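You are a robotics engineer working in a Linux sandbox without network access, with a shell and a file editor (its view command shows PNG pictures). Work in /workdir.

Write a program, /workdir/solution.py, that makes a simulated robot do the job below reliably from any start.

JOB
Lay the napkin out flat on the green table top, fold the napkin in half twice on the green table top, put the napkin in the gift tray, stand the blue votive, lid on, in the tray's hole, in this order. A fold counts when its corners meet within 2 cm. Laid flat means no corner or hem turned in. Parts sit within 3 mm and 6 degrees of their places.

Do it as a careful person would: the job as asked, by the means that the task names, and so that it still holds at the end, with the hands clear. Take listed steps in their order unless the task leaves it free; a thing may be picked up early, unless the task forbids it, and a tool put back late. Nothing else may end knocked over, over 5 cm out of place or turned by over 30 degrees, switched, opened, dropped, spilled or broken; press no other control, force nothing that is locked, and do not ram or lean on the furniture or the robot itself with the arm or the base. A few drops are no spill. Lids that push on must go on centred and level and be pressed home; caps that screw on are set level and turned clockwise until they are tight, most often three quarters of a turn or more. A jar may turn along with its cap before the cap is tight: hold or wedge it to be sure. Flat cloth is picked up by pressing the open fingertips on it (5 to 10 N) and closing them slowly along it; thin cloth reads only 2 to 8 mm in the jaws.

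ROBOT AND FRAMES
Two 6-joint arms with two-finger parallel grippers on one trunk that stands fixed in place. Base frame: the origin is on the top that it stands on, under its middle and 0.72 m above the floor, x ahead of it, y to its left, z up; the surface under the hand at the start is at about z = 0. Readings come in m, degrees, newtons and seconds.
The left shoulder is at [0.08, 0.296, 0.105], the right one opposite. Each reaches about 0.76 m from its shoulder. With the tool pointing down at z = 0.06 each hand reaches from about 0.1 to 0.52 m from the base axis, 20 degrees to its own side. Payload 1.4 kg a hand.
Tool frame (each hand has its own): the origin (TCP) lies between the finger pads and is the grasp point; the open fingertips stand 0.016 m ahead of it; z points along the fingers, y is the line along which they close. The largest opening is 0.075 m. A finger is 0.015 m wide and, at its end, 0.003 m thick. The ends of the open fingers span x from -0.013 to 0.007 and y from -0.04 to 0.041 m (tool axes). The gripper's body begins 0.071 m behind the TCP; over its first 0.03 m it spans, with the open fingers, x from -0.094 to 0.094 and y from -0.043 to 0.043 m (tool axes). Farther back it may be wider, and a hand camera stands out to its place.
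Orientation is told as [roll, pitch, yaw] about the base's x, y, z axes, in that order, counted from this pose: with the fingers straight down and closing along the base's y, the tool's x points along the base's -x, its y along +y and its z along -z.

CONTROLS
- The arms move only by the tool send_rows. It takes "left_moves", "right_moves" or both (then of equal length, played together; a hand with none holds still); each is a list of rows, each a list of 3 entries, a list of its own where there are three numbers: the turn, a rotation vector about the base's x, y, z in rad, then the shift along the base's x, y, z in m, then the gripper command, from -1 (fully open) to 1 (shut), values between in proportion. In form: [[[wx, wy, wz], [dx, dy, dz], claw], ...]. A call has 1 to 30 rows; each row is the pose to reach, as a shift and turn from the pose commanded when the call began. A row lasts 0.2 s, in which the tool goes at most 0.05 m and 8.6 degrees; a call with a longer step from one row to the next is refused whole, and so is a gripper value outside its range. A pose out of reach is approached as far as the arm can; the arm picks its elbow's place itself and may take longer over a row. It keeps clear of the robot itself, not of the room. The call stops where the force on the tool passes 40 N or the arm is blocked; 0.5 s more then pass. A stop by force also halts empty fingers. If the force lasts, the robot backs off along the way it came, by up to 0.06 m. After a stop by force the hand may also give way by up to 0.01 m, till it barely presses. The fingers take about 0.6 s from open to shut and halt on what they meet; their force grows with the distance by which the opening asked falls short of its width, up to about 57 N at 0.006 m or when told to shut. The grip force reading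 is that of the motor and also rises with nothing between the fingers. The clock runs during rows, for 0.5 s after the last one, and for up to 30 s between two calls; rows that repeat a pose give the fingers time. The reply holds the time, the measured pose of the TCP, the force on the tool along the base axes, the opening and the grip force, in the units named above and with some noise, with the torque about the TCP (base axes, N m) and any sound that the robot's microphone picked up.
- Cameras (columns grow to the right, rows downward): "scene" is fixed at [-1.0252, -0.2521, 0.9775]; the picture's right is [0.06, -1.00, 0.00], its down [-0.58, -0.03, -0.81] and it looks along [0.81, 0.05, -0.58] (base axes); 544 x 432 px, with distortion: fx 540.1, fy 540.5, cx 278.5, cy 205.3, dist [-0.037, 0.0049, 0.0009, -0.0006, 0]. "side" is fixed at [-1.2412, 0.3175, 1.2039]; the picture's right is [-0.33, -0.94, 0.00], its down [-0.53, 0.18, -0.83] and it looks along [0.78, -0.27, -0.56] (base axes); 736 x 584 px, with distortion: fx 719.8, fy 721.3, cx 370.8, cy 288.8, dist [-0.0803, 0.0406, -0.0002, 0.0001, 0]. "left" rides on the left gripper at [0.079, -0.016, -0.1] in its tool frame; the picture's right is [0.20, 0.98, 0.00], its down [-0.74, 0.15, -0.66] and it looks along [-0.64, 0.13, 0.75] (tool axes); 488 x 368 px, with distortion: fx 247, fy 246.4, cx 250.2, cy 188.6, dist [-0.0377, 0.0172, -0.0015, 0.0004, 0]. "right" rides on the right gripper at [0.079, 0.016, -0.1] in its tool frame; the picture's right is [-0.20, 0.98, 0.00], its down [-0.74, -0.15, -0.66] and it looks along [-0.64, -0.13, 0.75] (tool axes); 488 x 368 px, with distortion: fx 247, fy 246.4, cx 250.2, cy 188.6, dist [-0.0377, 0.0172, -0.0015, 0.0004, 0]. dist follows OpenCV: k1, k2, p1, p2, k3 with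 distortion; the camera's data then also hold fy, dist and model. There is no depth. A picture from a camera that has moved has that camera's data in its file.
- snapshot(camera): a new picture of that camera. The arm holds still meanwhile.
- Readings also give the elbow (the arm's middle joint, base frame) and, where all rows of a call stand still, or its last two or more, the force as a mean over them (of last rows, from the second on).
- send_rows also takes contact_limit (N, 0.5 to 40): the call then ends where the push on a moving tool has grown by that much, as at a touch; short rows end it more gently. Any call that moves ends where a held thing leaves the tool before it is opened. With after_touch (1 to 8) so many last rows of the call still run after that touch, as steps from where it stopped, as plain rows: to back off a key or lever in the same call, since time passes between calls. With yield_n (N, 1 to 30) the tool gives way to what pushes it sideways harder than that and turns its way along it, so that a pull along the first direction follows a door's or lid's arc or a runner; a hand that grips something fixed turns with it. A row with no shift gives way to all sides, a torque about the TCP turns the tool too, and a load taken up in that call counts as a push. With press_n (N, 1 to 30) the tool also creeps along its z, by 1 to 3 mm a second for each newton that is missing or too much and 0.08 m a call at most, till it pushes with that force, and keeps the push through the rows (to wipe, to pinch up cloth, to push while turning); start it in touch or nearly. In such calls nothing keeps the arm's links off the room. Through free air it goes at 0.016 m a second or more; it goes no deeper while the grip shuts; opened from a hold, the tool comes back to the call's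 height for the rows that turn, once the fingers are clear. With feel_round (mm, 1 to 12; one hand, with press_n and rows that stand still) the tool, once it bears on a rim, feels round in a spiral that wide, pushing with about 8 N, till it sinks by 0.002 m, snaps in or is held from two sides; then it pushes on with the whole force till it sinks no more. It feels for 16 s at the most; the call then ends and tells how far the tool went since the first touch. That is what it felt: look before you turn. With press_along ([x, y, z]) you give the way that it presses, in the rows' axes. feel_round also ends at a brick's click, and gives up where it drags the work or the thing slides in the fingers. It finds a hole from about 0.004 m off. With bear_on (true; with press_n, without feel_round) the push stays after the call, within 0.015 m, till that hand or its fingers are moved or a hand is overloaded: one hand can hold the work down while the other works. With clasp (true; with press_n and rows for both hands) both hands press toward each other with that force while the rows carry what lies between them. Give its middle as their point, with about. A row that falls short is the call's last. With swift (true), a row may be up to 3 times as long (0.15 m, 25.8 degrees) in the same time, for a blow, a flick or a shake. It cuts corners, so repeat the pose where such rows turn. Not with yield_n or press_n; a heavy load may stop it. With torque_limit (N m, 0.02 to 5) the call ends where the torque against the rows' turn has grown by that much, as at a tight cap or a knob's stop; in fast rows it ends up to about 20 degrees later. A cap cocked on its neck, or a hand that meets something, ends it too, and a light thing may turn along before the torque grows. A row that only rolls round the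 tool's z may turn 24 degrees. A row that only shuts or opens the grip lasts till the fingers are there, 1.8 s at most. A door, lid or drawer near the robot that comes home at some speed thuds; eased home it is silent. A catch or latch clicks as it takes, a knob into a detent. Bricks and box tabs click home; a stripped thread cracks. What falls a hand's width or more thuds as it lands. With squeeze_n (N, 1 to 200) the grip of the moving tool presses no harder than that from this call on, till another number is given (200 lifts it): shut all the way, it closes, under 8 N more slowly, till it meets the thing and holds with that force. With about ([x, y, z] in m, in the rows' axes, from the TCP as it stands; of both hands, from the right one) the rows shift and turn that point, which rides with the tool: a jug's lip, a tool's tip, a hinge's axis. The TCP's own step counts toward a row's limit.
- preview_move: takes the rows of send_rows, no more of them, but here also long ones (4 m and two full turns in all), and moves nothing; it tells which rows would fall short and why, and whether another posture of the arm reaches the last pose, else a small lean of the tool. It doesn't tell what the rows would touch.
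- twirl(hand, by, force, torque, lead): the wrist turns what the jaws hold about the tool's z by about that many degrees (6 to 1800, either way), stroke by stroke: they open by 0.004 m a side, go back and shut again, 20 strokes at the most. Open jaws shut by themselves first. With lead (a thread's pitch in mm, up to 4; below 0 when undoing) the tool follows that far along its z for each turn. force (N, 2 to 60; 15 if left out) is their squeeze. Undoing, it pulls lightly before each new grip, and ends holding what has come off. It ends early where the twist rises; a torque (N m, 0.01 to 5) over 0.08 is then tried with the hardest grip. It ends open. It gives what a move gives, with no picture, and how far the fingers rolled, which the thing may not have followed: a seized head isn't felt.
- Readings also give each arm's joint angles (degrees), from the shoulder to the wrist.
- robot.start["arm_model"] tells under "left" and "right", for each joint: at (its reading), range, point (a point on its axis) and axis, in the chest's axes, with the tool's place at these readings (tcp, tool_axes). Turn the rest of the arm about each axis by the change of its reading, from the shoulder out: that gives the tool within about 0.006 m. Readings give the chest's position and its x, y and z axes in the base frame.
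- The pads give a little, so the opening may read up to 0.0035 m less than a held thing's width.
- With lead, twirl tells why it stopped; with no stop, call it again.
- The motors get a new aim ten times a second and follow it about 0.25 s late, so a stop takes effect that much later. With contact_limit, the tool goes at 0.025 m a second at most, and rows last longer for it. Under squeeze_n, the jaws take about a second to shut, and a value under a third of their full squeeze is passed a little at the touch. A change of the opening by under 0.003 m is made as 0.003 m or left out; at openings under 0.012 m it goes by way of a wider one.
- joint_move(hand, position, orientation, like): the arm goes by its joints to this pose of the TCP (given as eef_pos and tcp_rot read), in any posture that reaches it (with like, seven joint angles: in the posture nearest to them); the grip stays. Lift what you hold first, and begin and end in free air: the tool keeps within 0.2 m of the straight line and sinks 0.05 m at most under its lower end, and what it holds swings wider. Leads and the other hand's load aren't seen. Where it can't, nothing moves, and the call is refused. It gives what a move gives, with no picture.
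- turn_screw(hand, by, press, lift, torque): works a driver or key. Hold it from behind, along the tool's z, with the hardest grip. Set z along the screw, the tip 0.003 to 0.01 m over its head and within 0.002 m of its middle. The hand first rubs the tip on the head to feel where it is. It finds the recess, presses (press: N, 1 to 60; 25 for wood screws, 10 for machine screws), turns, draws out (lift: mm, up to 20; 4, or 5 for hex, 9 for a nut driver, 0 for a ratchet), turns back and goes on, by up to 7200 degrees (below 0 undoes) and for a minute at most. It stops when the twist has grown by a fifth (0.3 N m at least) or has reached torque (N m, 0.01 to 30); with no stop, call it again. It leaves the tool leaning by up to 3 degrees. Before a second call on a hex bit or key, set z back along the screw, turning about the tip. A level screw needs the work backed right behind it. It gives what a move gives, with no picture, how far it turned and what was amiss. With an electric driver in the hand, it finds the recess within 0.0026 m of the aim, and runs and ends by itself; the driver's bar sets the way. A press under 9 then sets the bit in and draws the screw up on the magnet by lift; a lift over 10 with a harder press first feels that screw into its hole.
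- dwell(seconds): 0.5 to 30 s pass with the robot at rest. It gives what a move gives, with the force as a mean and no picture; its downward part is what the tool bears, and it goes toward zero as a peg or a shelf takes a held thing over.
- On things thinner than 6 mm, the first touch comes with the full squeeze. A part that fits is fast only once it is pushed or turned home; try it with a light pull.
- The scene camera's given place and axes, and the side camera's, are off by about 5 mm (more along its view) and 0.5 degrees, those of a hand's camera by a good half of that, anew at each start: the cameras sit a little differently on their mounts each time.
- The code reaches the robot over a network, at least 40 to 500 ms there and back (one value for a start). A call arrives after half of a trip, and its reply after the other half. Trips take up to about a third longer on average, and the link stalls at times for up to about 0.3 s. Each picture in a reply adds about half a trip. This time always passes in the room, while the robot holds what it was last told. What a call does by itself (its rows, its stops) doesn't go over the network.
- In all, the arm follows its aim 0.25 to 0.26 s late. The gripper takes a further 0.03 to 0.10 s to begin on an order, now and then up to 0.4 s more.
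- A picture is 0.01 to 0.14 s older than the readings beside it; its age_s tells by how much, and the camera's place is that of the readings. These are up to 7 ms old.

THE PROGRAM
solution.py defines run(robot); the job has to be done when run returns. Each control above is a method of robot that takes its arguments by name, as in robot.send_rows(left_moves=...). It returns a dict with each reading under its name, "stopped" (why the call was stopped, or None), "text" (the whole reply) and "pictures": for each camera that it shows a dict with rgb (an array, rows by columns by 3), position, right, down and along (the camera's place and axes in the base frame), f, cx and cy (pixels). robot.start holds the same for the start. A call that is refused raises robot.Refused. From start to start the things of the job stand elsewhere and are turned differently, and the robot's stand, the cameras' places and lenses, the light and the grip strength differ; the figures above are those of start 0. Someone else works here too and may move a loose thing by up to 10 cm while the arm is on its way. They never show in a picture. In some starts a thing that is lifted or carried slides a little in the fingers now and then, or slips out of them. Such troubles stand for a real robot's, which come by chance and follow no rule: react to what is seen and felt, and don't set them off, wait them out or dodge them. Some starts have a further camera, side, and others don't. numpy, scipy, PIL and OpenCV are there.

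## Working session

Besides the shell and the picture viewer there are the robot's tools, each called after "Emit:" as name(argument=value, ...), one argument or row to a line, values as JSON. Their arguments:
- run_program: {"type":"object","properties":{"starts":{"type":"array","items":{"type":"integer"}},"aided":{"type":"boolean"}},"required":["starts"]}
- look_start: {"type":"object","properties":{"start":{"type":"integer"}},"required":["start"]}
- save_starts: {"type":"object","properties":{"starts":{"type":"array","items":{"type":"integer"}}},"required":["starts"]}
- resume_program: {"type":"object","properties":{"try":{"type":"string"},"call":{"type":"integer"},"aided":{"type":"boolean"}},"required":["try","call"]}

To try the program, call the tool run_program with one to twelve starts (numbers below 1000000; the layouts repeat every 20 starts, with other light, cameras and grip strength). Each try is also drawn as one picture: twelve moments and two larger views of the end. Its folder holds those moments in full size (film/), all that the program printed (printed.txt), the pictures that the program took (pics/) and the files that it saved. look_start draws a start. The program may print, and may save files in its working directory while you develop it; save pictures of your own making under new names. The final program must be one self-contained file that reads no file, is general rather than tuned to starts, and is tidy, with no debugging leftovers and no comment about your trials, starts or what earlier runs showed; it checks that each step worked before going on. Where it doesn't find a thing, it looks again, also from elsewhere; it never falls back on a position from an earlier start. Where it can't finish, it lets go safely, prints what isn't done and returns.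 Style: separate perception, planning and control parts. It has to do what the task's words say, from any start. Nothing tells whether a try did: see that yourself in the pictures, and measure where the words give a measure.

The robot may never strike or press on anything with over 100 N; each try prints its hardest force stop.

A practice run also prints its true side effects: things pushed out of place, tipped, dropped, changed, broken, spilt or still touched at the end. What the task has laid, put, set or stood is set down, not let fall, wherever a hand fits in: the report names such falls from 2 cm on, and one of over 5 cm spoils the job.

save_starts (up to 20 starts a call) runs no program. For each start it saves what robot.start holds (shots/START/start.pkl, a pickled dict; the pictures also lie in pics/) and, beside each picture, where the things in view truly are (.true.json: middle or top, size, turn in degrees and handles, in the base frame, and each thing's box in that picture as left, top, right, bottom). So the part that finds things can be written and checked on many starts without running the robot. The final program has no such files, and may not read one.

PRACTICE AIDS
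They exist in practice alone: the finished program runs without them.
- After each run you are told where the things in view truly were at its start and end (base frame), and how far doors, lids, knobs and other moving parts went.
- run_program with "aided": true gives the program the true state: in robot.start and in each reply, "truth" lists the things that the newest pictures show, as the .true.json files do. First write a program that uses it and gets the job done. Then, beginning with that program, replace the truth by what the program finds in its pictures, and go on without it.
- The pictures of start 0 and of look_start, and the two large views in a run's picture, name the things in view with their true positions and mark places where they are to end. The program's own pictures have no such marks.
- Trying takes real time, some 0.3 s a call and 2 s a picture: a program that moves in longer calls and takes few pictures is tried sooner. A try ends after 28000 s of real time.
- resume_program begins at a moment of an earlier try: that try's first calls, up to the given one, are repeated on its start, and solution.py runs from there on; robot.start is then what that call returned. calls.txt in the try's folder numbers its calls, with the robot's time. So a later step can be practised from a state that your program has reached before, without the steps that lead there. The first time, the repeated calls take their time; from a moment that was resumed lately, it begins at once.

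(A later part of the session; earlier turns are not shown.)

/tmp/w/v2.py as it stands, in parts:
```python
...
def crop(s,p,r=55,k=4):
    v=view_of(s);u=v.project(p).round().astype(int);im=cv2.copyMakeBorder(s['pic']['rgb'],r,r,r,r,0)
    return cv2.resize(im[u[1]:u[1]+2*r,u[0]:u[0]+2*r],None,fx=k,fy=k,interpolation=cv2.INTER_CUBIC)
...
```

```bash
cd /workdir; cat src/j_grip.py src/k_flatplan.py src/k_foldplan.py
```

```text
YAWS = np.radians(np.arange(0, 360, 15))


class Pinch:
    """How a hand pinches up cloth: it comes down at `place` and shifts by `gather` while it shuts.
    It may be aimed at a `corner` of the cloth, or at the start of a white stripe, going in the direction `stripes`."""

    def __init__(self, place, axes, opening, gather=(0.0, 0.0), corner=None, stripes=None):
        self.place, self.axes, self.opening = np.array(place[:2]), axes, opening
        self.gather, self.corner, self.stripes = np.array(gather), corner, stripes

    def bolder(self):
        """The same pinch, wider and farther into the cloth."""
        return Pinch(self.place + 0.005 * unit(self.gather), self.axes, self.opening + 0.007, self.gather)


class Hold:
    """A place to pinch the cloth: the point where two edges meet, and the direction half way between them.
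    The cloth will be pulled taut from there along `line`; `care` tells how much it matters to close along that."""

    OPENING = 0.038

    def __init__(self, point, inward, line, care=0.0, margin=0.014, corner=None):
        self.point, self.inward, self.line = np.array(point[:2]), inward, line
        self.care, self.margin, self.corner = care, margin, corner
        self.normals = np.array([heading(inward - np.pi / 4), heading(inward + np.pi / 4)])

    @classmethod
    def at_corner(cls, corner, side):
        return cls(corner.point, bearing(corner.inward), bearing(corner.sides[side]), 2.5, 0.009, corner)

    def moved(self, point, angle):
        return Hold(point, self.inward + angle, self.line + angle, 0.0, self.margin)

    def gather(self, yaw):
        """How the hand moves while it shuts, so that neither finger pulls at the rest of the cloth."""
        closing = np.stack([-np.sin(yaw), np.cos(yaw)], -1)
        return self.OPENING / 2 * np.abs(closing @ self.normals.T) @ self.normals

    def open_place(self, yaw):
        return self.point + self.margin * self.normals.sum(0) + self.gather(yaw)

    def pinch(self, axes, share=0.5):
        """The hand makes only that share of the move, as more of it tilts the soft wrist."""
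        yaw = yaw_of(axes)
        return Pinch(self.open_place(yaw), axes, self.OPENING, share * self.gather(yaw), self.corner)


class Grips:
    """The postures in which a hand has both fingertips on the table at a hold, cheapest first."""

    LEANS = np.radians([0, 8, -8, 16, -16, 24, -24, 31, -31, 38, -38, 45, -45])

    def __init__(self, arm, hold):
        self.yaws = YAWS + hold.line
        index, leans = (x.ravel() for x in np.meshgrid(np.arange(len(YAWS)), self.LEANS))
        axes = turn(self.yaws[index, None] * UP) @ TOOL_DOWN @ turn(leans[:, None] * [0.0, 1.0, 0.0])
        places = hold.open_place(self.yaws[index])
        q, reached = arm.reach(np.c_[places, np.full(len(index), 0.004)], axes)
        clearance = arm.clearance(q, None)
        costs = (leans / np.radians(28)) ** 2 + hold.care * np.cos(YAWS[index]) ** 2
        costs += 0.3 * (q[:, 5] / np.radians(100)) ** 4 + 40 * np.maximum(0.01 - clearance, 0)
        for back, least in ((0.0, arm.OFF_FOOT - 0.005), (0.06, arm.OFF_FOOT + 0.005)):
            reached &= np.linalg.norm(places - back * axes[:, :2, 2] - arm.chain.foot, axis=1) > least
        order = [i for i in np.argsort(costs) if reached[i] and clearance[i] > 0.001]
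        self.q, self.axes, self.index, self.costs = q[order], axes[order], index[order], costs[order]


def paired_grips(arms, grips):
    """For each two yaws (left, right): the least cost of grips that leave room between the arms, and these grips."""
    left, right, count = grips["left"], grips["right"], len(YAWS)
    costs, choice = np.full((count, count), np.inf), np.zeros((count, count, 2), int)
    if len(left.q) and len(right.q):
        radii, a, b = arms["left"].chain.ball_radius, arms["left"].balls(left.q), arms["right"].balls(right.q)
        apart = cdist(a.reshape(-1, 3), b.reshape(-1, 3)).reshape(len(a), len(radii), len(b), len(radii))
        room = (apart - radii[:, None, None] - radii).min((1, 3)) - Arm.NEIGHBOUR_MARGIN - 0.02
        total = np.where(room > 0, left.costs[:, None] + right.costs + 15 * np.maximum(0.02 - room, 0), np.inf)
        i, j = np.unravel_index(np.argsort(-total, axis=None), total.shape)
        costs[left.index[i], right.index[j]], choice[left.index[i], right.index[j]] = total[i, j], np.c_[i, j]
    return costs, choice


class Carry:
    """Pinches that take the cloth at `holds` and lay it down at `goals`, each hand turning with it.
    `cost` is infinite if there are none."""

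    TWIST_COST = 0.4        # for a hand that turns one step more or less than the cloth

    def __init__(self, arms, holds, goals):
        self.turns = {h: goals[h].line - holds[h].line for h in HANDS}
        take, lay = ({h: Grips(arms[h], places[h]) for h in HANDS} for places in (holds, goals))
        (take_costs, take_choice), (lay_costs, lay_choice) = paired_grips(arms, take), paired_grips(arms, lay)
        for axis, hand in enumerate(HANDS):
            start, end = arms[hand].facing(holds[hand].point), arms[hand].facing(goals[hand].point)
            wound_up = np.abs(wrap(take[hand].yaws - start) + self.turns[hand] + start - end) > np.radians(170)
            np.moveaxis(take_costs, axis, 0)[wound_up] = np.inf
        twists = list(itertools.product((0, -1, 1, -2, 2), repeat=2))
        totals = np.array([take_costs + np.roll(lay_costs, np.negative(t), (0, 1)) + self.TWIST_COST * np.dot(t, t)
                           for t in twists])
        twist, *first = np.unravel_index(np.argmin(totals), totals.shape)
        self.cost = float(totals.min())
        if np.isfinite(self.cost):
            last = (np.array(first) + twists[twist]) % len(YAWS)
            self.take = {h: holds[h].pinch(take[h].axes[i]) for h, i in zip(HANDS, take_choice[tuple(first)])}
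            self.lay = {h: goals[h].pinch(lay[h].axes[i], 1.0) for h, i in zip(HANDS, lay_choice[tuple(last)])}
class Lay:
    """A way to lay the cloth down: the held edge runs along y through `point`, with that share of it on the first
    hold's side, and the rest trails from it away from the robot (`trail` 1) or toward it (-1)."""

    def __init__(self, point, share, trail, worth=1.0):
        self.point, self.share, self.trail, self.worth = np.array(point), share, trail, worth
        self.line, self.hands = -trail * np.pi / 2, HANDS[::trail]

    def places(self, width):
        return [self.point + (s - self.share) * width * heading(self.line) for s in (0, 1)]


NEAR_LAY, FAR_LAY = Lay([0.064, 0.0], 0.5, 1), Lay([0.34, 0.0], 0.5, -1, 0.6)       # between the mast and the sill
HEAP_LAY = Lay([0.315, 0.0], 0.5, -1, 0.6)
CORNER_LAYS = Lay([0.064, 0.138], 0, 1), Lay([0.064, -0.138], 1, 1)       # the side at the held corner stays in reach


class Spread:
    """Two holds on one edge, the cloth lying to the left of the way from the first to the second. They are at most
    `widest` apart on the cloth, and `whole` if they are surely the edge's ends. `promise` tells what spreading them will do."""

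    def __init__(self, holds, widest, promise, lays, whole=False):
        self.holds, self.widest, self.promise, self.lays, self.whole = holds, widest, promise, lays, whole
        self.carry = self.lay = None

    def plan(self, arms):
        """Chooses how to lay the cloth down and how to hold it; returns the worth of that."""
        line, best = bearing(self.holds[1].point - self.holds[0].point), 0.0
        for lay in self.lays:
            swing = wrap(lay.line - line)
            if abs(swing) < np.radians(115) and lay.worth > best:
                goals = [hold.moved(place, swing + wrap(line + back - hold.line))
                         for hold, place, back in zip(self.holds, lay.places(self.widest), (0.0, np.pi))]
                carry = Carry(arms, dict(zip(lay.hands, self.holds)), dict(zip(lay.hands, goals)))
                worth = lay.worth / (1 + 0.02 * carry.cost + (carry.cost / 10) ** 3)
                if worth > best:
                    best, self.carry, self.lay = worth, carry, lay
        return self.promise * best

    def region(self):
        """Points all over where the cloth will lie."""
        first, second = self.lay.places(min(self.widest, SIDE) + 0.04)
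        return np.array([at_height(first + (second - first) * a + [self.lay.trail * SIDE * b, 0.0], 0.0)
                         for a in np.linspace(0, 1, 5) for b in np.linspace(0, 1, 5) if a in (0, 1) or b in (0, 0.5, 1)])


class Hang:
    """The way of the two hands that hold a spread, from their `aims` on the table up and down again."""

    FARTHEST = 0.38        # hanging cloth stays in front of the sill
    SWEEP = 0.018          # the hands land moving toward each other, so that the corners beside them trail outward

    def __init__(self, spread, arms, aims):
        self.arms, self.carry, self.trail = arms, spread.carry, np.array([spread.lay.trail, 0.0])
        self.points, self.yaws = {h: aims[h][0] for h in HANDS}, {h: yaw_of(aims[h][1]) for h in HANDS}
        left, right = (self.carry.lay[h].place + self.carry.lay[h].gather for h in HANDS)
        self.taken, self.laid, self.end = (self.points["left"] - self.points["right"])[:2], left - right, (left + right) / 2
        self.widest = np.linalg.norm(self.laid) + 0.028
        self.gap = min(np.linalg.norm(self.taken), self.widest)
        self.top = 0.31 if spread.whole else 0.33       # a corner may hang lower than a side is long
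        self.over = np.array([0.21, self.end[1]])

    def stage(self, centre, z, gap=None, done=1.0):
        """The hands that share of the way through their turn; one that would be too far swings round the other."""
        gap = gap or self.gap
        across = gap * heading(bearing(self.taken) + done * wrap(bearing(self.laid) - bearing(self.taken)))
        places = {h: centre + SIGN[h] * across / 2 for h in HANDS}
        near, far = sorted(HANDS, key=lambda h: places[h][0])
        places[near][0] = np.clip(places[near][0], 0.07, self.FARTHEST)
        ahead = min(abs(across[0]), self.FARTHEST - places[near][0])
        places[far] = places[near] + [ahead, SIGN[far] * np.sign(across[1]) * np.sqrt(gap ** 2 - ahead ** 2)]
        back = wrap(bearing(places["left"] - places["right"]) - bearing(across))
        return {h: Move.easy(self.arms[h], at_height(places[h], z), self.yaws[h] + done * self.carry.turns[h] + back) for h in HANDS}

    def lift(self):
        middle = (self.points["left"] + self.points["right"])[:2] / 2
        return [{h: Move(self.points[h] + UP * 0.04) for h in HANDS}, self.stage((2 * middle + self.over) / 3, 0.15, done=0.35),
                self.stage((middle + 2 * self.over) / 3, 0.24, done=0.7), self.stage(self.over, self.top)]

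    def stretched(self):
        return self.stage(self.over, self.top, self.widest)

    def shake(self):
        return [self.stage(self.over + [x, 0.0], self.top + z) for x, z in [(0.04, 0.02), (-0.04, 0.0)] * 3]

    def ready(self):
        return self.stage(np.array([0.228 if self.trail[0] > 0 else 0.07, self.end[1]]), self.top)

    def lay(self):
        """Stages and speeds. Toward the wall the hem is tossed out under the sill, so that it is drawn back taut."""
        if self.trail[0] > 0:
            way = [(0.36, self.top, 0.34), (0.36, self.top - 0.005, 0.17), (0.355, 0.09 + self.top / 2, 0.4)]
        else:
            way = [(0.036, self.top - 0.025, 0.1), (0.08, self.top - 0.06, 0.17)]
        way.append((self.end[0] + 0.044 * self.trail[0], 0.035, 0.17))
        stages = [(self.stage(np.array([x, self.end[1]]), z), speed) for x, z, speed in way]
        for run, z, sweep in ((0.02, 0.022, 0.0), (0.004, 0.012, 0.55 * self.SWEEP), (0.0, 0.008, self.SWEEP)):
            centre, half = self.end + run * self.trail, (self.gap / 2 - sweep) * unit(self.laid)
            stages.append(({h: Move(tip_over(centre + SIGN[h] * half, z, p.axes), p.axes) for h, p in self.carry.lay.items()}, 0.17))
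        return stages

    def releases(self):
        """The pinches to undo at the end, which also takes back the sweep."""
        return {h: Pinch(p.place, p.axes, p.opening, p.gather - 0.75 * SIGN[h] * self.SWEEP * unit(self.laid))
                for h, p in self.carry.lay.items()}


def hold_at_end(napkin, point, line):
    """A hold where the outline comes to an end, be that a corner or not."""
    points = napkin.points[:, :2]
    return Hold(point, bearing(points[np.linalg.norm(points - point, axis=1) < 0.05].mean(0) - point), line, care=1.0)


def outermost(napkin, direction, line):
    """A hold at the end of the cloth that lies farthest in that direction."""
    return hold_at_end(napkin, napkin.points[np.argmax(napkin.points[:, :2] @ heading(direction)), :2], line)


def corner_spreads(napkin, corners):
    """Spreads by two corners that may be neighbours: they lay the napkin out."""
    for a, b in itertools.permutations(corners, 2):
        apart, line = np.linalg.norm(b.point - a.point), bearing(b.point - a.point)
        holds = Hold.at_corner(a, 0), Hold.at_corner(b, 1)
        askew = max(abs(wrap(holds[0].line - line)), abs(wrap(holds[1].line - line - np.pi)))
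        if not 0.22 < apart < SIDE + 0.02 or askew > np.radians(55):
            continue
        off = np.linalg.norm(napkin.edge_from(a, 0) - b.point, axis=1)
        length = max(np.argmin(off) * TopView.CELL, apart) if off.min(initial=1.0) < 0.01 else max(apart, SIDE - 0.03)
        agree = napkin.squarish or (a.hemmed_side, b.hemmed_side) == ((0, 1) if a.hem == b.hem else (1, 0))
        promise = (a.score * b.score) ** 0.33 * np.interp(SIDE - length, [0.0, 0.035, 0.09], [1.7, 1.1, 0.6])
        promise *= (1.0 if agree else 0.7) * napkin.edge_likeness(a.point, b.point) / (1 + 0.3 * askew)
        yield Spread(holds, SIDE, promise, [NEAR_LAY, FAR_LAY], agree and length > SIDE - 0.03)


def edge_spreads(napkin, corners):
    """Spreads by a corner and the far end of one of its edges: they bare the edge on its other side."""
    for corner, side in itertools.product(corners, (0, 1)):
        edge, sense = napkin.edge_from(corner, side), 1 - 2 * side
        end = max(edge, key=lambda point: point @ heading(bearing(corner.sides[side]) + 0.1 * sense), default=corner.point)
        apart, line = np.linalg.norm(end - corner.point), bearing(end - corner.point)
        bend = sense * wrap(line - bearing(corner.sides[side]))
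        if apart > 0.21 and np.radians(-20) < bend < np.radians(36):
            holds = Hold.at_corner(corner, side), hold_at_end(napkin, end, line + np.pi)
            promise = corner.score ** 0.6 * np.interp(apart, [0.21, 0.28], [0.6, 0.9]) * (1 - (bend / np.radians(55)) ** 2)
            promise *= napkin.edge_likeness(*(corner.point, end)[::sense]) * (0.6 if napkin.squarish else 1.0)
            yield Spread(holds[::sense], SIDE + 0.005, promise, [CORNER_LAYS[side], FAR_LAY])


def blind_spreads(napkin):
    """Spreads by the two ends of a heap: a corner then hangs lowest, and comes to lie open toward the robot."""
    for line in np.radians([90, 70, 110, 50, 130, 30, 150]):
        holds = outermost(napkin, line + np.pi, line), outermost(napkin, line, line + np.pi)
        apart = np.linalg.norm(holds[1].point - holds[0].point)
        if apart > 0.19:
            promise = (0.4 + 0.5 * min(apart, SIDE)) * np.interp(napkin.area / SIDE ** 2, [0.4, 0.7], [1.0, 0.5])
            yield Spread(holds, SIDE + 0.05, promise, [HEAP_LAY])


def best_spread(napkin, arms, tried):
    """The most promising spread that the arms can make, or None. The pairs of points in `tried` have been of little use."""
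    heaped = napkin.area < 0.31 * SIDE ** 2
    corners = [c for c in (napkin.square_corners() if napkin.squarish else napkin.corners()) if c.score > (0.9 if heaped else 0.15)][:6]
    spreads = [*corner_spreads(napkin, corners), *edge_spreads(napkin, corners), *blind_spreads(napkin)]
    for spread in spreads:
        points = [hold.point for hold in spread.holds]
        spread.promise *= 0.6 ** sum(cdist(points, pair).min(1).max() < 0.05 for pair in tried)
    best, best_worth = None, 0.08
    for spread in sorted(spreads, key=lambda s: -s.promise):
        if spread.promise > best_worth:
            worth = spread.plan(arms)
            if worth > best_worth:
                best, best_worth = spread, worth
    return best


def best_streak(napkin, arms, tried, directions=YAWS[::3]):
    """The hand and the pinch for picking the cloth up by its end in one of the directions, or None."""
    options = []
    for direction, (hand, arm) in itertools.product(directions, arms.items()):
        hold = outermost(napkin, direction, direction + np.pi)
        grips = Grips(arm, hold)
        if len(grips.q):
            stale = sum(cdist([hold.point], pair).min() < 0.05 for pair in tried)
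            outlying = np.linalg.norm(hold.point - napkin.points[:, :2].mean(0))
            options.append((0.2 * grips.costs[0] + stale - 5 * outlying, hand, hold.pinch(grips.axes[0])))
    return min(options, key=lambda option: option[0])[1:] if options else None
class Abreast:
    """Both hands on a line through `centre`, the left one ahead in the direction `line`, each closing across it.
    They lean `apart` (left, right), and `tilt` (left, right) makes the fingers point to the right of the line.
    With their cameras turned `inward`, hands that differ in tilt can be close together without leaning apart."""

    def __init__(self, centre, line, z, apart=0.0, tilt=0.0, inward=False):
        self.centre, self.line, self.z, self.inward = np.array(centre), line, z, inward
        self.apart, self.tilt = (dict(zip(HANDS, np.radians(np.broadcast_to(x, 2)))) for x in (apart, tilt))

    def axes(self, hand):
        along = at_height(heading(self.line), 0.0)
        yaw = self.line - np.pi * ((hand == "left") != self.inward)
        return turn(-self.tilt[hand] * along) @ turn(SIGN[hand] * self.apart[hand] * np.cross(UP, along)) @ tool_axes(yaw)

    def move(self, hand, gap):
        return Move(at_height(self.centre + SIGN[hand] * gap / 2 * heading(self.line), self.z), self.axes(hand))


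class Fold:
    """A fold made from the middle: both hands pinch the cloth on the line of the fold and lift it till its two halves
    hang side by side (`lift`), then draw it down onto the table (`lay`). The half on the trailing side ends on top."""

    FLICK = (0.02, 0.172), (0.144, 0.168), (0.214, 0.168), (0.123, 0.082), (0.06, 0.035), (0.022, 0.026), (0.0, 0.013)
    FLICK_SPEEDS = [0.69] * 4 + [0.15] * 2

    def __init__(self, places, openings, stripes, apart, stretch, inward=False):
        self.centre, self.line = (places["left"] + places["right"]) / 2, bearing(places["left"] - places["right"])
        self.gap, self.inward = np.linalg.norm(places["left"] - places["right"]) + stretch + 0.001, inward
        stand = Abreast(self.centre, self.line, 0.0, apart, 0.0, inward)
        stripes = stripes if abs(stripes @ heading(self.line)) < 0.5 else None
        self.pinches = {h: Pinch(places[h], stand.axes(h), opening, SIGN[h] * stretch * heading(self.line), stripes=stripes)
                        for h, opening in zip(HANDS, openings)}
        self.lift, self.lay, self.trail = [], [], 0.0

    def landing(self, end, trail, apart, tilts):
        """The stages from where the cloth hangs free to where the fold lies at `end`. The halves' ends curl outward when
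        they leave the table and would land turned under, so a flick swings them out along `trail` as they come down."""
        self.trail = trail
        return [Abreast(end + run * heading(trail), trail + np.pi / 2, z, lean, tilt, self.inward)
                for (run, z), lean, tilt in zip(self.FLICK, apart, tilts)]

    def region(self):
        """Points all over where the folded napkin will lie."""
        end, half = self.lay[-1], (self.gap / 2 + 0.03) * heading(self.lay[-1].line)
        return np.array([at_height(end.centre + share * half + run * heading(self.trail), 0.0)
                         for share in np.linspace(-1, 1, 5) for run in (-0.02, 0.07, 0.16)])


def first_fold(napkin, wider):
    """For the flat napkin, with pinches that much wider than the least. The strip is laid with its open side away from the robot."""
    corners, places = napkin.quadrangle(), {}
    for hand, near, far in (("right", *corners[:2]), ("left", *corners[:1:-1])):
        hidden = SIDE - np.linalg.norm(near - far)       # in ripples; the larger ones lie in the near half
        places[hand] = far + unit(near - far) * (SIDE / 2 - 0.1 * hidden - 0.4 * min(hidden, 0.007))
    across = unit(places["left"] - places["right"])
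    fold = Fold({h: places[h] - SIGN[h] * 0.018 * across for h in HANDS}, [0.032 + wider] * 2, napkin.stripe_way(), 7, 0.007)
    top, *fold.lay = fold.landing(np.array([0.138, 0.0]), 0.0, (14, 14, 14, 12, 9, 7, 4), (10, 25, 38, 18, 5, 3, -2))
    fold.lift = [Abreast(fold.centre, fold.line, z, apart, tilt) for z, apart, tilt in ((0.1, 10, 0), (0.172, 14, 12))] + [top]
    return fold


def second_fold(napkin, wider):
    """For the strip. The right hand takes its open side, and the fold is laid toward the right."""
    corners = napkin.quadrangle()
    along = unit(corners[3] - corners[0])       # the first fold's own line, which is to come to lie on itself
    middle, across = corners.mean(0), left_of(along)
    near, far = (crossing(middle, across, a, b - a) for a, b in (corners[::3], corners[1:3]))
    fold = Fold({"right": far + 0.025 * across, "left": near - 0.016 * across}, (0.032 + wider, 0.052 + wider),
                napkin.stripe_way(), (0, -4), 0.0, inward=True)
    top, *fold.lay = fold.landing(np.array([0.19, -0.1]), np.radians(87), [0] * 7,
                                  [(-5, 34)] * 3 + [(-3, 37)] * 2 + [(0, 40), (0, 42)])
    fold.lift = [Abreast(fold.centre, fold.line, z, (0, -2), tilt, True) for z, tilt in ((0.09, (-3, 37)), (0.17, (-7, 33)))] + [top]
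    return fold


class Delivery:
    """The folded napkin's way into the tray. One hand draws it by the side that faces the tray, low enough for the
    rest to trail: first by pressing on it (`slide`), till the wrist can keep its turn all the way, then in a pinch."""

    OPENING, INSET, OFF_MIDDLE = 0.06, 0.014, 0.012

    def __init__(self, arm, corners, tray):
        self.arm = arm
        middles = (corners + np.roll(corners, -1, 0)) / 2
        side = int(np.argmax(middles @ (tray.place[:2] - corners.mean(0))))
        along = unit(corners[(side + 1) % 4] - corners[side])
        ahead, away = -left_of(along), along * np.sign(along[0])
        self.yaw, self.start = bearing(ahead), middles[side] - self.INSET * ahead
        gather = away * self.OPENING / 2
        self.pinch = Pinch(self.start + self.OFF_MIDDLE * away - gather, tool_axes(self.yaw), self.OPENING, gather)
        self.slide = None
        if abs(wrap(self.yaw - arm.facing(self.pinch.place))) > np.radians(112):
            way = self._way(tray)
            self.slide = Pinch(self.start, tool_axes(self.yaw + np.pi), self.OPENING)
            self.slide_end = Move(at_height(arm.chain.foot + [0.19, 0.0] - 0.025 * way, 0.0), tool_axes(bearing(-way)))

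    def _way(self, tray):
        """The direction in which the napkin goes into the tray."""
        return tray.axes[:2, 0] * np.sign(tray.axes[:2, 0] @ heading(self.yaw))

    def _move(self, xy, z, way):
        outreach = np.linalg.norm(xy - self.arm.chain.foot)
        return Move(at_height(xy, z), tool_axes(bearing(way), way * 2.4 * max(outreach - 0.4, 0.0)))

    def _end(self, tray):
        way = self._way(tray)
        return tray.at(BED_MIDDLE)[:2] + 0.066 * way + self.OFF_MIDDLE * left_of(way) * np.sign(left_of(way)[0]), way

    def approach(self, tray):
        """Along the table to just before the tray."""
        end, way = self._end(tray)
        first = self.pinch.place + self.pinch.gather + 0.025 * heading(self.yaw)
        return [self._move(first, 0.03, heading(self.yaw)), self._move(end - 0.36 * way + [0.02, 0.0], 0.05, way)]

    def entry(self, tray):
        """Over the rim and down into the compartment."""
        end, way = self._end(tray)
        return [self._move(end - run * way, z, way) for run, z in ((0.278, 0.08), (0.118, 0.08), (0.038, 0.045), (0.0, 0.016))]
```

```bash
cd /workdir; cat src/m_hands.py; cat lib/exp.py
```

```text
class Hands:
    """What the hands do with cloth."""

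    PINCH_PRESS, RELEASE_PRESS, SQUEEZE = 7.5, 3, 52
    THINNEST, TIGHT = 0.0004, 0.0045       # openings: with any cloth, and with all layers clamped

    def __init__(self, motion, eyes):
        self.motion, self.eyes = motion, eyes

    def park(self, hand, aside=0.12, roll=0.0):
        """Takes the hand out of the other one's way, to that far outside its own foot."""
        motion, arm = self.motion, self.motion.arms[hand]
        point = at_height(arm.chain.foot + [0.15, SIGN[hand] * aside], 0.15)
        motion.travel({hand: arm.reach(point, arm.easy_axes(point, arm.facing(point) + roll)[None])[0][0]}, FULL_OPENING)

    def holds_cloth(self, *hands):
        return all(self.THINNEST < self.motion.reading(h, "opening") < 0.02 for h in hands)

    def through(self, stages, **options):
        """Takes both hands through the stages; returns whether they got there with the cloth."""
        stopped = self.motion.go({h: [stage[h] for stage in stages] for h in HANDS}, slack=0.06, **options)
        if stopped == "fell short":
            stopped = self.motion.go(stages[-1], slack=0.06)
        return not stopped and self.holds_cloth(*HANDS)

    def press(self, moves, force, speed=0.18, **options):
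        """Sets the fingers on the table just below them and plays the moves, keeping up their push."""
        motion = self.motion
        paths = motion.plan(moves, speed, least_rows=3)[0]
        motion.play({h: [(motion.aimed_joints(h), motion.opening[h])] * 5 + path for h, path in paths.items()},
                    rest=1, press_n=force, press_along=[0, 0, -1], **options)

    def hover(self, pinches):
        """Brings the open hands above their pinches."""
        postures, neighbour = {}, None
        for hand, pinch in pinches.items():
            arm = self.motion.arms[hand]
            q, reached = arm.reach(at_height(pinch.place, 0.004), pinch.axes[None])
            postures[hand], miss = arm.follow(at_height(pinch.place, 0.07), pinch.axes, q[0], neighbour)
            neighbour = arm.balls(postures[hand])
            if not reached[0] or miss > 0.02:
                return False
        return not self.motion.travel(postures, FULL_OPENING, floor=0.06)

    def look_again(self, hand, pinch, napkin):
        """Aims the pinch anew from close by. Returns whether the cloth is still where it was."""
        view = self.eyes.picture(hand)
        close = ClothView(view, pinch.place, 0.11, self.eyes.open_table)
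        if pinch.stripes is not None:
            pinch.place = close.stripe_start(pinch.place, pinch.stripes)
        if pinch.corner:
            offsets = [c.point - pinch.corner.point for c in close.corners() if c.score > 0.6 * pinch.corner.score]
            offset = min(offsets, key=np.linalg.norm, default=np.ones(2))
            if np.linalg.norm(offset) < 0.012:
                pinch.place = pinch.place + offset
                return True
        return not (napkin and napkin.has_moved(view))

    def come_down(self, pinches, napkin):
        """Brings the open fingers down onto the cloth, unless it no longer lies as the map shows it."""
        return self.hover(pinches) and all(self.look_again(h, p, napkin) for h, p in pinches.items()) and self.touch_down(pinches)

    def touch_down(self, pinches):
        motion = self.motion
        above = {h: Move(tip_over(p.place, 0.018, p.axes), p.axes, p.opening) for h, p in pinches.items()}
        return not (motion.go(above, speed=0.12, least_rows=2, rest=1) or
                    motion.go({h: motion.leading(h, tip_over(p.place, 0.006, p.axes), p.axes) for h, p in pinches.items()}, least_rows=2))

    def pinch(self, pinches, napkin=None, tries=3):
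        """Pinches up the cloth; returns whether all the hands hold it. A hand that comes up empty tries again."""
        motion = self.motion
        down = self.come_down(pinches, napkin)
        for tries_left in reversed(range(tries)):
            if not down:
                break
            self.press({h: [Move(motion.aim(h)[0] + at_height(p.gather, 0.0) * share, opening=p.opening * (1 - share))
                            for share in (0.5, 1.0)] for h, p in pinches.items()}, self.PINCH_PRESS, squeeze_n=self.SQUEEZE)
            pinches = {h: p.bolder() for h, p in pinches.items() if not self.holds_cloth(h)}
            if not pinches:
                return True
            if tries_left:
                motion.go({h: Move(motion.aim(h)[0] + UP * 0.018, opening=0.02) for h in pinches}, least_rows=3)
                down = self.touch_down(pinches)
        return False

    def unpinch(self, pinches, wider=0.014):
        """Undoes pinches on the table, the fingers wiping the cloth back to where they took it from."""
        motion = self.motion
        moves = {}
        for hand, pinch in pinches.items():
            start, wipe = motion.aim(hand)[0], at_height(pinch.gather, 0.0) * (1 + wider / pinch.opening)
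            moves[hand] = [Move(motion.arms[hand].off_foot(start - wipe * share), opening=(pinch.opening + wider) * share)
                           for share in (0.4, 0.7, 1.0)]
        self.press(moves, self.RELEASE_PRESS)

    def put_down(self, pinches):
        """Lowers whatever the hands hold to the table and lets go."""
        motion = self.motion
        shut = {h: p for h, p in pinches.items() if motion.opening[h] < 0.02}
        aims = {h: motion.aim(h) for h in shut}
        if any(point[2] > 0.02 for point, _ in aims.values()):
            middle = np.mean([point for point, _ in aims.values()], axis=0)
            shift = np.array([np.clip(middle[0] - middle[2], 0.14, 0.28) - middle[0], 0.0])
            motion.go({h: Move.easy(motion.arms[h], at_height(point[:2] + shift, 0.012), yaw_of(axes)) for h, (point, axes) in aims.items()},
                      slack=0.06)
            motion.go({h: Move(opening=Hold.OPENING) for h in shut}, least_rows=3)
        elif shut:
            self.unpinch(shut, wider=0.004)

    def draw_out(self, hand):
        """Hangs the cloth from the one hand that holds it, draws it across the middle of the table and lets go."""
        motion, (point, axes) = self.motion, self.motion.aim(hand)
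        way = [at_height(point, max(point[2], 0.12))]
        way += [[0.22, SIGN[hand] * y, z] for y, z in ((-0.14, 0.4), (0.0, 0.2), (0.13, 0.04), (0.17, 0.012))]
        if motion.go({hand: [Move.easy(motion.arms[hand], place, yaw_of(axes)) for place in way]}, speed=0.22, slack=0.06):
            return False
        return not motion.go({hand: Move(opening=Hold.OPENING)}, least_rows=3)

    def streak(self, hand, pinch, napkin):
        """Draws the cloth out from one pinch."""
        self.park(OTHER[hand])
        done = self.pinch({hand: pinch}, napkin) and self.draw_out(hand)
        self.put_down({hand: pinch})
        return done

    def spread(self, spread, napkin):
        """Hangs the cloth from two pinches, draws it taut and lays it down. If a hand loses it, the other draws it out."""
        if self.pinch(spread.carry.take, napkin):
            hang = Hang(spread, self.motion.arms, {h: self.motion.aim(h) for h in HANDS})
            if self.hang_up(hang) and self.lay_down(hang):
                self.unpinch(hang.releases())
                return True
            for hand in HANDS:
                if self.holds_cloth(hand) and not self.holds_cloth(OTHER[hand]) and self.motion.aim(hand)[0][2] > 0.06:
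                    self.park(OTHER[hand])
                    self.draw_out(hand)
        self.put_down(spread.carry.take)
        return False

    def gap(self):
        return float(np.linalg.norm((self.motion.tip("left")[0] - self.motion.tip("right")[0])[:2]))

    def hang_up(self, hang):
        """Lifts the cloth and draws it taut; returns whether it hangs so."""
        if not self.through(hang.lift(), speed=0.2):
            return False
        self.through([hang.stretched()], contact_limit=7)
        hang.gap = np.clip(self.gap() - 0.003, hang.gap, hang.widest)
        return self.holds_cloth(*HANDS)

    def lay_down(self, hang):
        """Shakes the cloth out, lets it come to rest and lays it down."""
        stages, speeds = zip(*hang.lay())
        return (self.through(hang.shake() + [hang.ready()], speed=[0.5] * 6 + [0.15], rest=5)
                and self.through(stages, speed=speeds))

    def pinch_in_turn(self, fold, napkin):
        """For pinches too close for two upright hands: the right hand goes first and stays tilted out of the way."""
        motion, tilted = self.motion, Abreast(fold.centre, fold.line, 0.0, -2, 42, fold.inward).axes("right")
        self.park("left", aside=-0.02, roll=-1.6)
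        if not self.pinch({"right": fold.pinches["right"]}, napkin, tries=1):
            return False
        place = motion.aim("right")[0]
        if motion.reading("right", "opening") > self.TIGHT:        # a flat-topped loop props the jaws open; tilted loosely, it collapses
            motion.go({"right": [Move(at_height(place, 0.006), opening=0.013), Move(at_height(place, 0.011), tilted)]}, least_rows=2)
            motion.go({"right": Move(opening=0.0)}, least_rows=2)
        else:
            motion.go({"right": [Move(at_height(place, 0.007)), Move(at_height(place, 0.014), tilted)]})
        return self.holds_cloth("right") and self.pinch({"left": fold.pinches["left"]}, tries=1)

    def fold(self, fold, napkin):
        """Makes the fold; returns whether the cloth was held till it lay on the table."""
        motion = self.motion
        if self.pinch_in_turn(fold, napkin) if fold.inward else self.pinch(fold.pinches, napkin, tries=1):
            lift, lay = ([{h: stage.move(h, fold.gap) for h in HANDS} for stage in stages] for stages in (fold.lift, fold.lay))
            if self.through(lift, speed=0.13, rest=2) and self.through(lay, speed=fold.FLICK_SPEEDS):
                back = at_height(-heading(fold.trail), 0.0)
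                motion.go({h: Move(motion.aim(h)[0] + 0.012 * back, opening=0.025) for h in HANDS}, least_rows=4)
                motion.go({h: [Move(motion.aim(h)[0] + 0.025 * back + UP * z) for z in (0.003, 0.06)] for h in HANDS}, speed=0.1)
                return True
        self.put_down(fold.pinches)
        return False

    def slide(self, hand, delivery, napkin):
        """Draws the folded napkin along the table under the fingertips."""
        if self.come_down({hand: delivery.slide}, napkin):
            end = delivery.slide_end
            self.press({hand: Move(at_height(end.point, self.motion.aim(hand)[0][2]), end.axes)}, self.RELEASE_PRESS, speed=0.07)

    def deliver(self, hand, delivery, napkin, tray, find_tray):
        """Draws the folded napkin into the tray, which `find_tray` finds again on the way."""
        motion = self.motion
        if self.pinch({hand: delivery.pinch}, napkin) and not motion.go({hand: delivery.approach(tray)}, speed=0.15, rest=1):
            tray = find_tray()
            if self.holds_cloth(hand) and not motion.go({hand: delivery.entry(tray)}, speed=0.15):
                turned = yaw_of(motion.aim(hand)[1]) - delivery.yaw
                gather = turn(UP * turned)[:2, :2] @ delivery.pinch.gather
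                self.unpinch({hand: Pinch(motion.aim(hand)[0], None, delivery.OPENING, gather)}, wider=0.004)
                return True
        self.put_down({hand: delivery.pinch})
        return False
"""development wrappers: logging of every step"""
from dev import *
import dev
L,Rr=HANDS
class Spy:
    def __init__(s,rb): s.rb=rb;s.start=rb.start;s.Refused=rb.Refused;s.n=0
    def __getattr__(s,k):
        f=getattr(s.rb,k)
        def g(**o):
            r=f(**o);s.n+=1
            st=r.get('stopped');short=[l for l in r.get('text','').split('\n') if 'short' in l or 'keep' in l or 'sound' in l.lower()]
            if (st and 'contact_limit' not in o) or short: log('   !',k,r.get('clock'),(st or '')[:160],[x[:200] for x in short])
            return r
        return g
def wrapm(obj,name,after,before=None):
    f=getattr(obj,name)
    def g(*a,**k):
        if before:before(*a,**k)
        r=f(*a,**k)
        if after:after(r,*a,**k)
        return r
    setattr(obj,name,g)
def mm(x):return (1000*np.asarray(x)).round().astype(int).tolist()
def spread_of(P): return round(1000*cdist(P[:,:2],P[:,:2]).max())
def fold_gaps(P):
    d=np.linalg.norm(P[:,:2]-np.roll(P,-1,0)[:,:2],axis=1);return mm(d[::2] if d[::2].sum()<d[1::2].sum() else d[1::2])
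def setup(robot,resume=None):
    st=robot.start;spy=Spy(robot);m=Motion(spy,MODEL)
    if st['clock']>0:
        K=pickle.load(open(f'/workdir/runs/{resume}/calib.pkl','rb'))
        for h in HANDS:
            o=m.reply[h+'_opening'];m.opening[h]=0 if o<.012 else o
        e=DevEyes.__new__(DevEyes);e.motion=m;e.shots=[];e.tag='';e.truth=st.get('truth');e.tints,room,e.calibration=K
        e.cameras=e.calibration.cameras;e.room=Room(room.table_back,[a.chain.foot for a in m.arms.values()])
        for h,a in e.calibration.arms.items():m.arms[h].offset,m.arms[h].base,m.arms[h].room=a.offset,a.base,e.room
        e.calibration.arms=m.arms
    else: e=DevEyes(m,st)
    J=Job(m,e);H=J.hands;P=J.parts;n=[0];clock=lambda:f"t{m.reply['clock']:.0f} #{spy.n}";K={};J.K=K;J.clock=clock
    def tr(r,c):
        for t in e.truth or []:
            if 'centre' in t:K[t['name'][-3:]]=t
    wrapm(e,'picture',tr)
    def pre(*a,**k): e.tag=f's{n[0]}';n[0]+=1
    def sv(M,*a,**k):
        pickle.dump((e.tints,e.room,e.calibration),open('calib.pkl','wb'));T=K.get('kin');cs=M.corners();out=[]
        for c in cs:
            t='-'
            if T:
                Q=np.array(T['own_corners']);G=c.eye+(Q-c.eye)*((c.eye[2]-.001)/(c.eye[2]-Q[:,2:]));d=np.linalg.norm(G[:,:2]-c.point,axis=1)
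                if d.min()<.012:t=int(d.argmin())
            if c.score>.2 or t!='-':out.append(f"{c.score:.2f}{'W' if c.hem else 'O'}{c.hemmed_side}:{t}")
        box=M.quadrangle()
        log('SURVEY',e.tag,clock(),'views',len(M.views),'area %.2f'%(M.area/SIDE**2),mm(np.linalg.norm(box-np.roll(box,-1,0),axis=1)),T and T['lies_open'],*out)
        if T:Q=np.array(T['own_corners']);log('    true',mm(Q),mm(np.linalg.norm(Q-np.roll(Q,-1,0),axis=1)),spread_of(Q))
        e.tag='close'
    wrapm(J,'survey',sv,pre)
    def pl(r,ps,*a):
        for h,p in ps.items():log('   pinch',h[0],clock(),mm(p.place),'lean %.0f yaw %.0f'%(np.degrees(np.arcsin(p.axes[2,0])),np.degrees(yaw_of(p.axes))),'tip',mm(m.tip(h)[0]),m.reply[h+'_opening'],'tilt',tilt(h),'OK' if r else 'FAIL')
    wrapm(H,'pinch',lambda r,ps,*a,**k:pl(r,ps))
    def tilt(h):return round(float(np.degrees(np.arcsin(m.tip(h)[1][2,1]))),1)
    def td(r,ps):
        for h,p in ps.items():log('   down',h[0],'miss',(1000*(m.tip(h)[0]-tip_over(p.place,.006,p.axes))).round(1).tolist(),'lead',mm(m.aim(h)[0]-tip_over(p.place,.006,p.axes))[:2],'tilt',tilt(h))
    wrapm(H,'touch_down',td)
    def la0(h,p,*a):p.was=p.place.copy()
    wrapm(H,'look_again',lambda r,h,p,*a:(r or log('   moved',h),p.stripes is None or log('   snap',h[0],(1000*(p.place-p.was)).round(1))),la0);wrapm(H,'hover',lambda r,ps:r or log('   no hover'))
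    def sp(s,*a):
        log('SPREAD',''.join('C' if x.corner else 'p' for x in s.holds),'promise %.2f whole %d trail %.0f cost %.2f'%(s.promise,s.whole,s.lay.trail,s.carry.cost),
            [mm(x.point) for x in s.holds],'askew',[round(np.degrees(wrap(yaw_of(s.carry.take[h].axes)+np.pi/2-x.line,np.pi))) for h,x in zip(s.lay.hands,s.holds)])
    wrapm(H,'spread',lambda r,*a:r or log(' spread FAILED',clock()),sp)
    def top(r,stages,**k):
        if k.get('rest')==5 and J.diagnose:
            e.tag='hang'+str(n[0]-1);e.picture('scene');e.tag='close';T=K.get('kin');T and log('   hang',mm(T['own_corners']),'gap',mm(H.gap()),m.reply['left_opening'],m.reply['right_opening'])
    J.diagnose=True;wrapm(H,'through',top)
    def pr(r,moves,force,**k):
        for h in moves:
            if 'squeeze_n' in k and not H.holds_cloth(h):
                log('   EMPTY',h,'tilt',tilt(h),mm(m.tip(h)[0]),m.reply[h+'_opening'],m.reply[h+'_force'])
                if J.diagnose:e.tag='empty';e.picture(h);e.tag='close'
    wrapm(H,'press',pr)
    wrapm(H,'streak',lambda r,*a:log(' streak done',r,clock()),lambda h,*a:log('STREAK',h))
    wrapm(H,'fold',lambda r,*a:log(' fold done',r,clock()),lambda *a:log('FOLD',clock()))
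    wrapm(H,'deliver',lambda r,*a:log(' deliver done',r,clock()),lambda *a:log('DELIVER',clock()))
    wrapm(H,'through',lambda r,st,**k:r or 'contact_limit' in k or log('   through failed',m.reply['left_opening'],m.reply['right_opening'],mm(m.tip(L)[0]),mm(m.tip(Rr)[0])))
    def gl(r,goals,*a,**k):
        if r and 'contact_limit' not in k:log('   go:',r[:60],{h[0]:mm(m.aim(h)[0]) for h in goals})
        if k.get('contact_limit')==7:log('   stretch',bool(r),mm(m.tip(L)[0]-m.tip(Rr)[0]),m.reply['left_force'],m.reply['right_force'])
    wrapm(m,'go',gl);wrapm(m,'travel',lambda r,h,*a,**k:r and log('   travel:',list(h),r[:60]))
    def st(tag,r=None):log('  ',tag,clock(),r,'tip',mm(m.tip(Rr)[0]),m.reply['right_opening'],*[f"{k} {mm(K[k]['centre'])} {K[k]['tilt']}" for k in('lid','dle') if k in K])
    wrapm(P,'search',lambda r,name,*a:st('found '+name,mm(r[0].place)),lambda name,*a:setattr(e,'tag','find'+name[0]))
    wrapm(P,'take',lambda r,*a:st('took',r and mm(r.place)),lambda *a:setattr(e,'tag','take'))
    wrapm(P,'carry',lambda r,*a:r or st('carry failed'))
    wrapm(P,'lower',lambda r,*a:st('lowered',(mm(r[0].place),None if r[1] is None else mm(r[1]))),lambda *a:setattr(e,'tag','lower'))
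    wrapm(P,'seat',lambda r,h,held,place,*a:st('seated',(r,mm(P.height(h,held)-place[2]))),lambda *a:setattr(e,'tag','seat'))
    wrapm(P,'set_back',lambda r,*a:st('set back'))
    def dn(r,count):
        T=K.get('kin');Q=T and np.array(T['own_corners'])
        log('DONE',count,clock(),*([T['lies_open'],'gaps',fold_gaps(Q),'spread',spread_of(Q),mm(Q)] if T else []))
    wrapm(J,'done',dn)
    def pit(r,*a):
        T=K.get('kin');log(' in tray',r,clock(),*([spread_of(np.array(T['own_corners'])),mm(T['own_corners'])] if T else []))
    wrapm(J,'put_in_tray',pit)
    return J
```

```bash
cd /workdir; cat lib/sv.py; for s in 128 129 131; do echo == $s; tail -4 runs/083_start$s/log.txt | cut -c1-250; tail -3 runs/083_start$s/calls.txt | cut -c1-200; cat runs/083_start$s/printed.txt | tail -5; done
```

```text
"""sv.py RUNPREFIX starts [cols] [scale] [first last]: sheet of the surveys as mosaics, with the holds chosen"""
import sys,re;sys.path.insert(0,'/workdir/lib')
from cview import *
def mosaic(M):
    num=0;den=0
    for v in M.views:
        d=cv2.distanceTransform(v.seen.astype(np.uint8),cv2.DIST_L2,3)
        w=(np.minimum(d,25)/25)**3*(v.view.place[2]/np.linalg.norm(v.points-v.view.place,axis=-1))**4
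        im=v.layer(v.view.rgb).astype(np.float32);t=v.table
        im=im*(150/np.median(im[t].mean(-1))) if t.sum()>100 else im
        num=num+im*w[...,None];den=den+w
    return np.clip(num/np.maximum(den,1e-9)[...,None],0,255).astype(np.uint8)
def draw_map(M,T=None,holds=(),sc=.8,box=[.0,.43,-.26,.26],corners=None):
    g=M.views[0];im=cv2.resize(mosaic(M),None,fx=sc,fy=sc,interpolation=cv2.INTER_AREA if sc<1 else cv2.INTER_CUBIC)
    im=np.ascontiguousarray(im.transpose(1,0,2)[::-1,::-1]);N=im.shape[0]
    def px(p): q=(np.asarray(p[:2])-g.origin)/g.CELL*sc;return (int(N-1-q[1]),int(N-1-q[0]))
    for c in M.corners() if corners is None else corners:
        if c.score<.2:continue
        col=(255,255,0) if c.score>.5 else (0,255,255)
        for k,s in enumerate(c.sides): cv2.line(im,px(c.point),px(c.point+s*.02),(0,0,0) if k==c.hemmed_side else col,1,cv2.LINE_AA)
        cv2.putText(im,f"{c.score:.2f}{'W' if c.hem else 'O'}"[1:],tuple(np.add(px(c.point-c.inward*.018),[-16,4]).tolist()),0,.4,col,1,cv2.LINE_AA)
    if T:
        for k,p in enumerate(T['own_corners']):
            q=px(p);cv2.circle(im,q,2,(0,0,255),-1);cv2.putText(im,f'{k}',(q[0]+4,q[1]-3),0,.45,(0,0,255),1,cv2.LINE_AA)
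    for p in holds:cv2.circle(im,px(p),8,(255,0,255),2,cv2.LINE_AA)
    a,b=px([box[1],box[3]]),px([box[0],box[2]]);return im[max(a[1],0):b[1],max(a[0],0):b[0]]
def surveys(run):
    S=load_shots(run);tags=[]
    for s in S:
        if s['tag'] not in tags and re.fullmatch(r's\d+',s['tag']):tags.append(s['tag'])
    for t in tags:
        ss=[s for s in S if s['tag']==t and s['cam']!='scene'];M=ClothMap([.2,0],.36,FE.open_table)
        for s in ss:M.add(view_of(s))
        yield t,M,ss
if __name__=='__main__':
    run=sys.argv[1];ims=[];lab=[];a=sys.argv[3:];cols=int(a[0]) if a else 4;sc=float(a[1]) if len(a)>1 else .8
    for n in sys.argv[2].split(','):
        txt=open(f'/workdir/runs/{run}_start{n}/log.txt').read().split('SURVEY ')[1:];H={}
        for b in txt:
            m=re.search(r'(?:SPREAD|HOLDS).*?(\[\[.*?\]\])',b);H[b.split()[0]]=np.array(eval(m[1]))/1000 if m else ()
        for t,M,ss in surveys(f'{run}_start{n}'):
            if len(a)>3 and not int(a[2])<=int(t[1:])<=int(a[3]):continue
            T=truth_of(ss[-1]);ims.append(draw_map(M,T,H.get(t,()),sc));lab.append(f"{n} {t} {T['lies_open'] if T else ''}")
    sheet(ims,'/workdir/view/a.png',cols,lab)
== 128
   down r miss [5.0, 7.4, -3.8] lead [-1, -1] tilt -0.8
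   pinch l t169 #56 [103, -126] lean -24 yaw -79 tip [114, -138, 8] 0.0017 tilt -0.1 OK
   pinch r t169 #56 [339, -41] lean -45 yaw 58 tip [338, -18, 7] 0.0014 tilt -1.0 OK
   stretch False [-11, 242, 9] [-1.2, -2.2, 2.6] [-0.6, 1.2, 1.2]
64 194.1 s snapshot
65 199.5 s send_rows
66 200.0 s snapshot
== 129
   down l miss [1.1, -1.5, -0.0] lead [1, -1] tilt -0.2
   down r miss [-1.2, 0.8, -0.0] lead [3, 0] tilt -0.4
   pinch l t94 #46 [145, 97] lean -8 yaw -55 tip [142, 88, 6] 0.0042 tilt 0.2 OK
   pinch r t94 #46 [75, -127] lean 8 yaw -25 tip [70, -114, 6] 0.0016 tilt -0.3 OK
45 90.5 s send_rows
46 94.2 s send_rows
47 97.8 s send_rows
== 131
   down r miss [0.5, 0.1, 0.0] lead [2, 0] tilt 0.1
   pinch l t66 #28 [317, 119] lean -24 yaw -15 tip [326, 107, 3] 0.0016 tilt 0.4 OK
   pinch r t66 #28 [236, -119] lean 0 yaw 3 tip [234, -114, 1] 0.0017 tilt -0.7 OK
   stretch False [9, 246, -2] [0.4, -2.4, 2.3] [0.5, 1.2, 0.1]
34 87.6 s send_rows
35 87.8 s snapshot
36 88.3 s snapshot
```

```bash
cd /workdir; python lib/sv.py 083 126,127,130 10 1; ls -la view/a.png
```

```text
-rw-r--r-- 1 agent agent 6890046 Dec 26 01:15 view/a.png
```

View /workdir/view/a.png

```text
read_image /workdir/view/a.png failed: ret.returncode=1, ret.stderr=b'convert: the picture is 5200x1290 pixels; each side may be at most 4096\n'
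```

```bash
cd /workdir; python -c "
from PIL import Image
im=Image.open('view/a.png');w,h=im.size
a=Image.new('RGB',(w//2,h*2))
for r in range(3):
  a.paste(im.crop((0,r*h//3,w//2,(r+1)*h//3)),(0,2*r*h//3));a.paste(im.crop((w//2,r*h//3,w,(r+1)*h//3)),(0,(2*r+1)*h//3))
a.resize((a.width*3//4,a.height*3//4),Image.LANCZOS).save('view/a.png')"; python lib/brief.py 083_start130 | cut -c1-200 | head -60
```

```text
== start130
 s0 t6 0.25 [92 220 98 250] 0.23 | pp pr 0.53 w 0 tr -1 c 2.36 
 s1 t47 0.37 [139 317 212 397] 0.37 | Cp pr 0.83 w 0 tr 1 c 1.40 
 s2 t89 0.88 [285 300 291 306] 0.86 | CC pr 1.00 w 1 tr 1 c 1.64 El 
 s3 t148 0.99 [295 313 324 313] 0.93 | CC pr 0.81 w 0 tr 1 c 2.25 
 s4 t195 0.99 [306 312 306 312] 0.95 | CC pr 1.49 w 1 tr 1 c 4.19 Er 
 s5 t250 0.98 [312 305 300 310] 0.95 | CC pr 0.87 w 1 tr 1 c 0.38 
 s6 t290 1.01 [314 307 308 313] 0.97 | CC pr 0.86 w 1 tr 1 c 2.64 
 s7 t340 0.82 [287 266 287 271] 0.77 | CC pr 1.26 w 1 tr 1 c 4.49 
 s8 t411 0.73 [285 189 291 310] 0.7 | CC pr 1.06 w 1 tr 1 c 2.14 
 s9 t463 0.75 [304 280 179 325] 0.71 | UNFINISHED time; END 0 t473 #171; 
```

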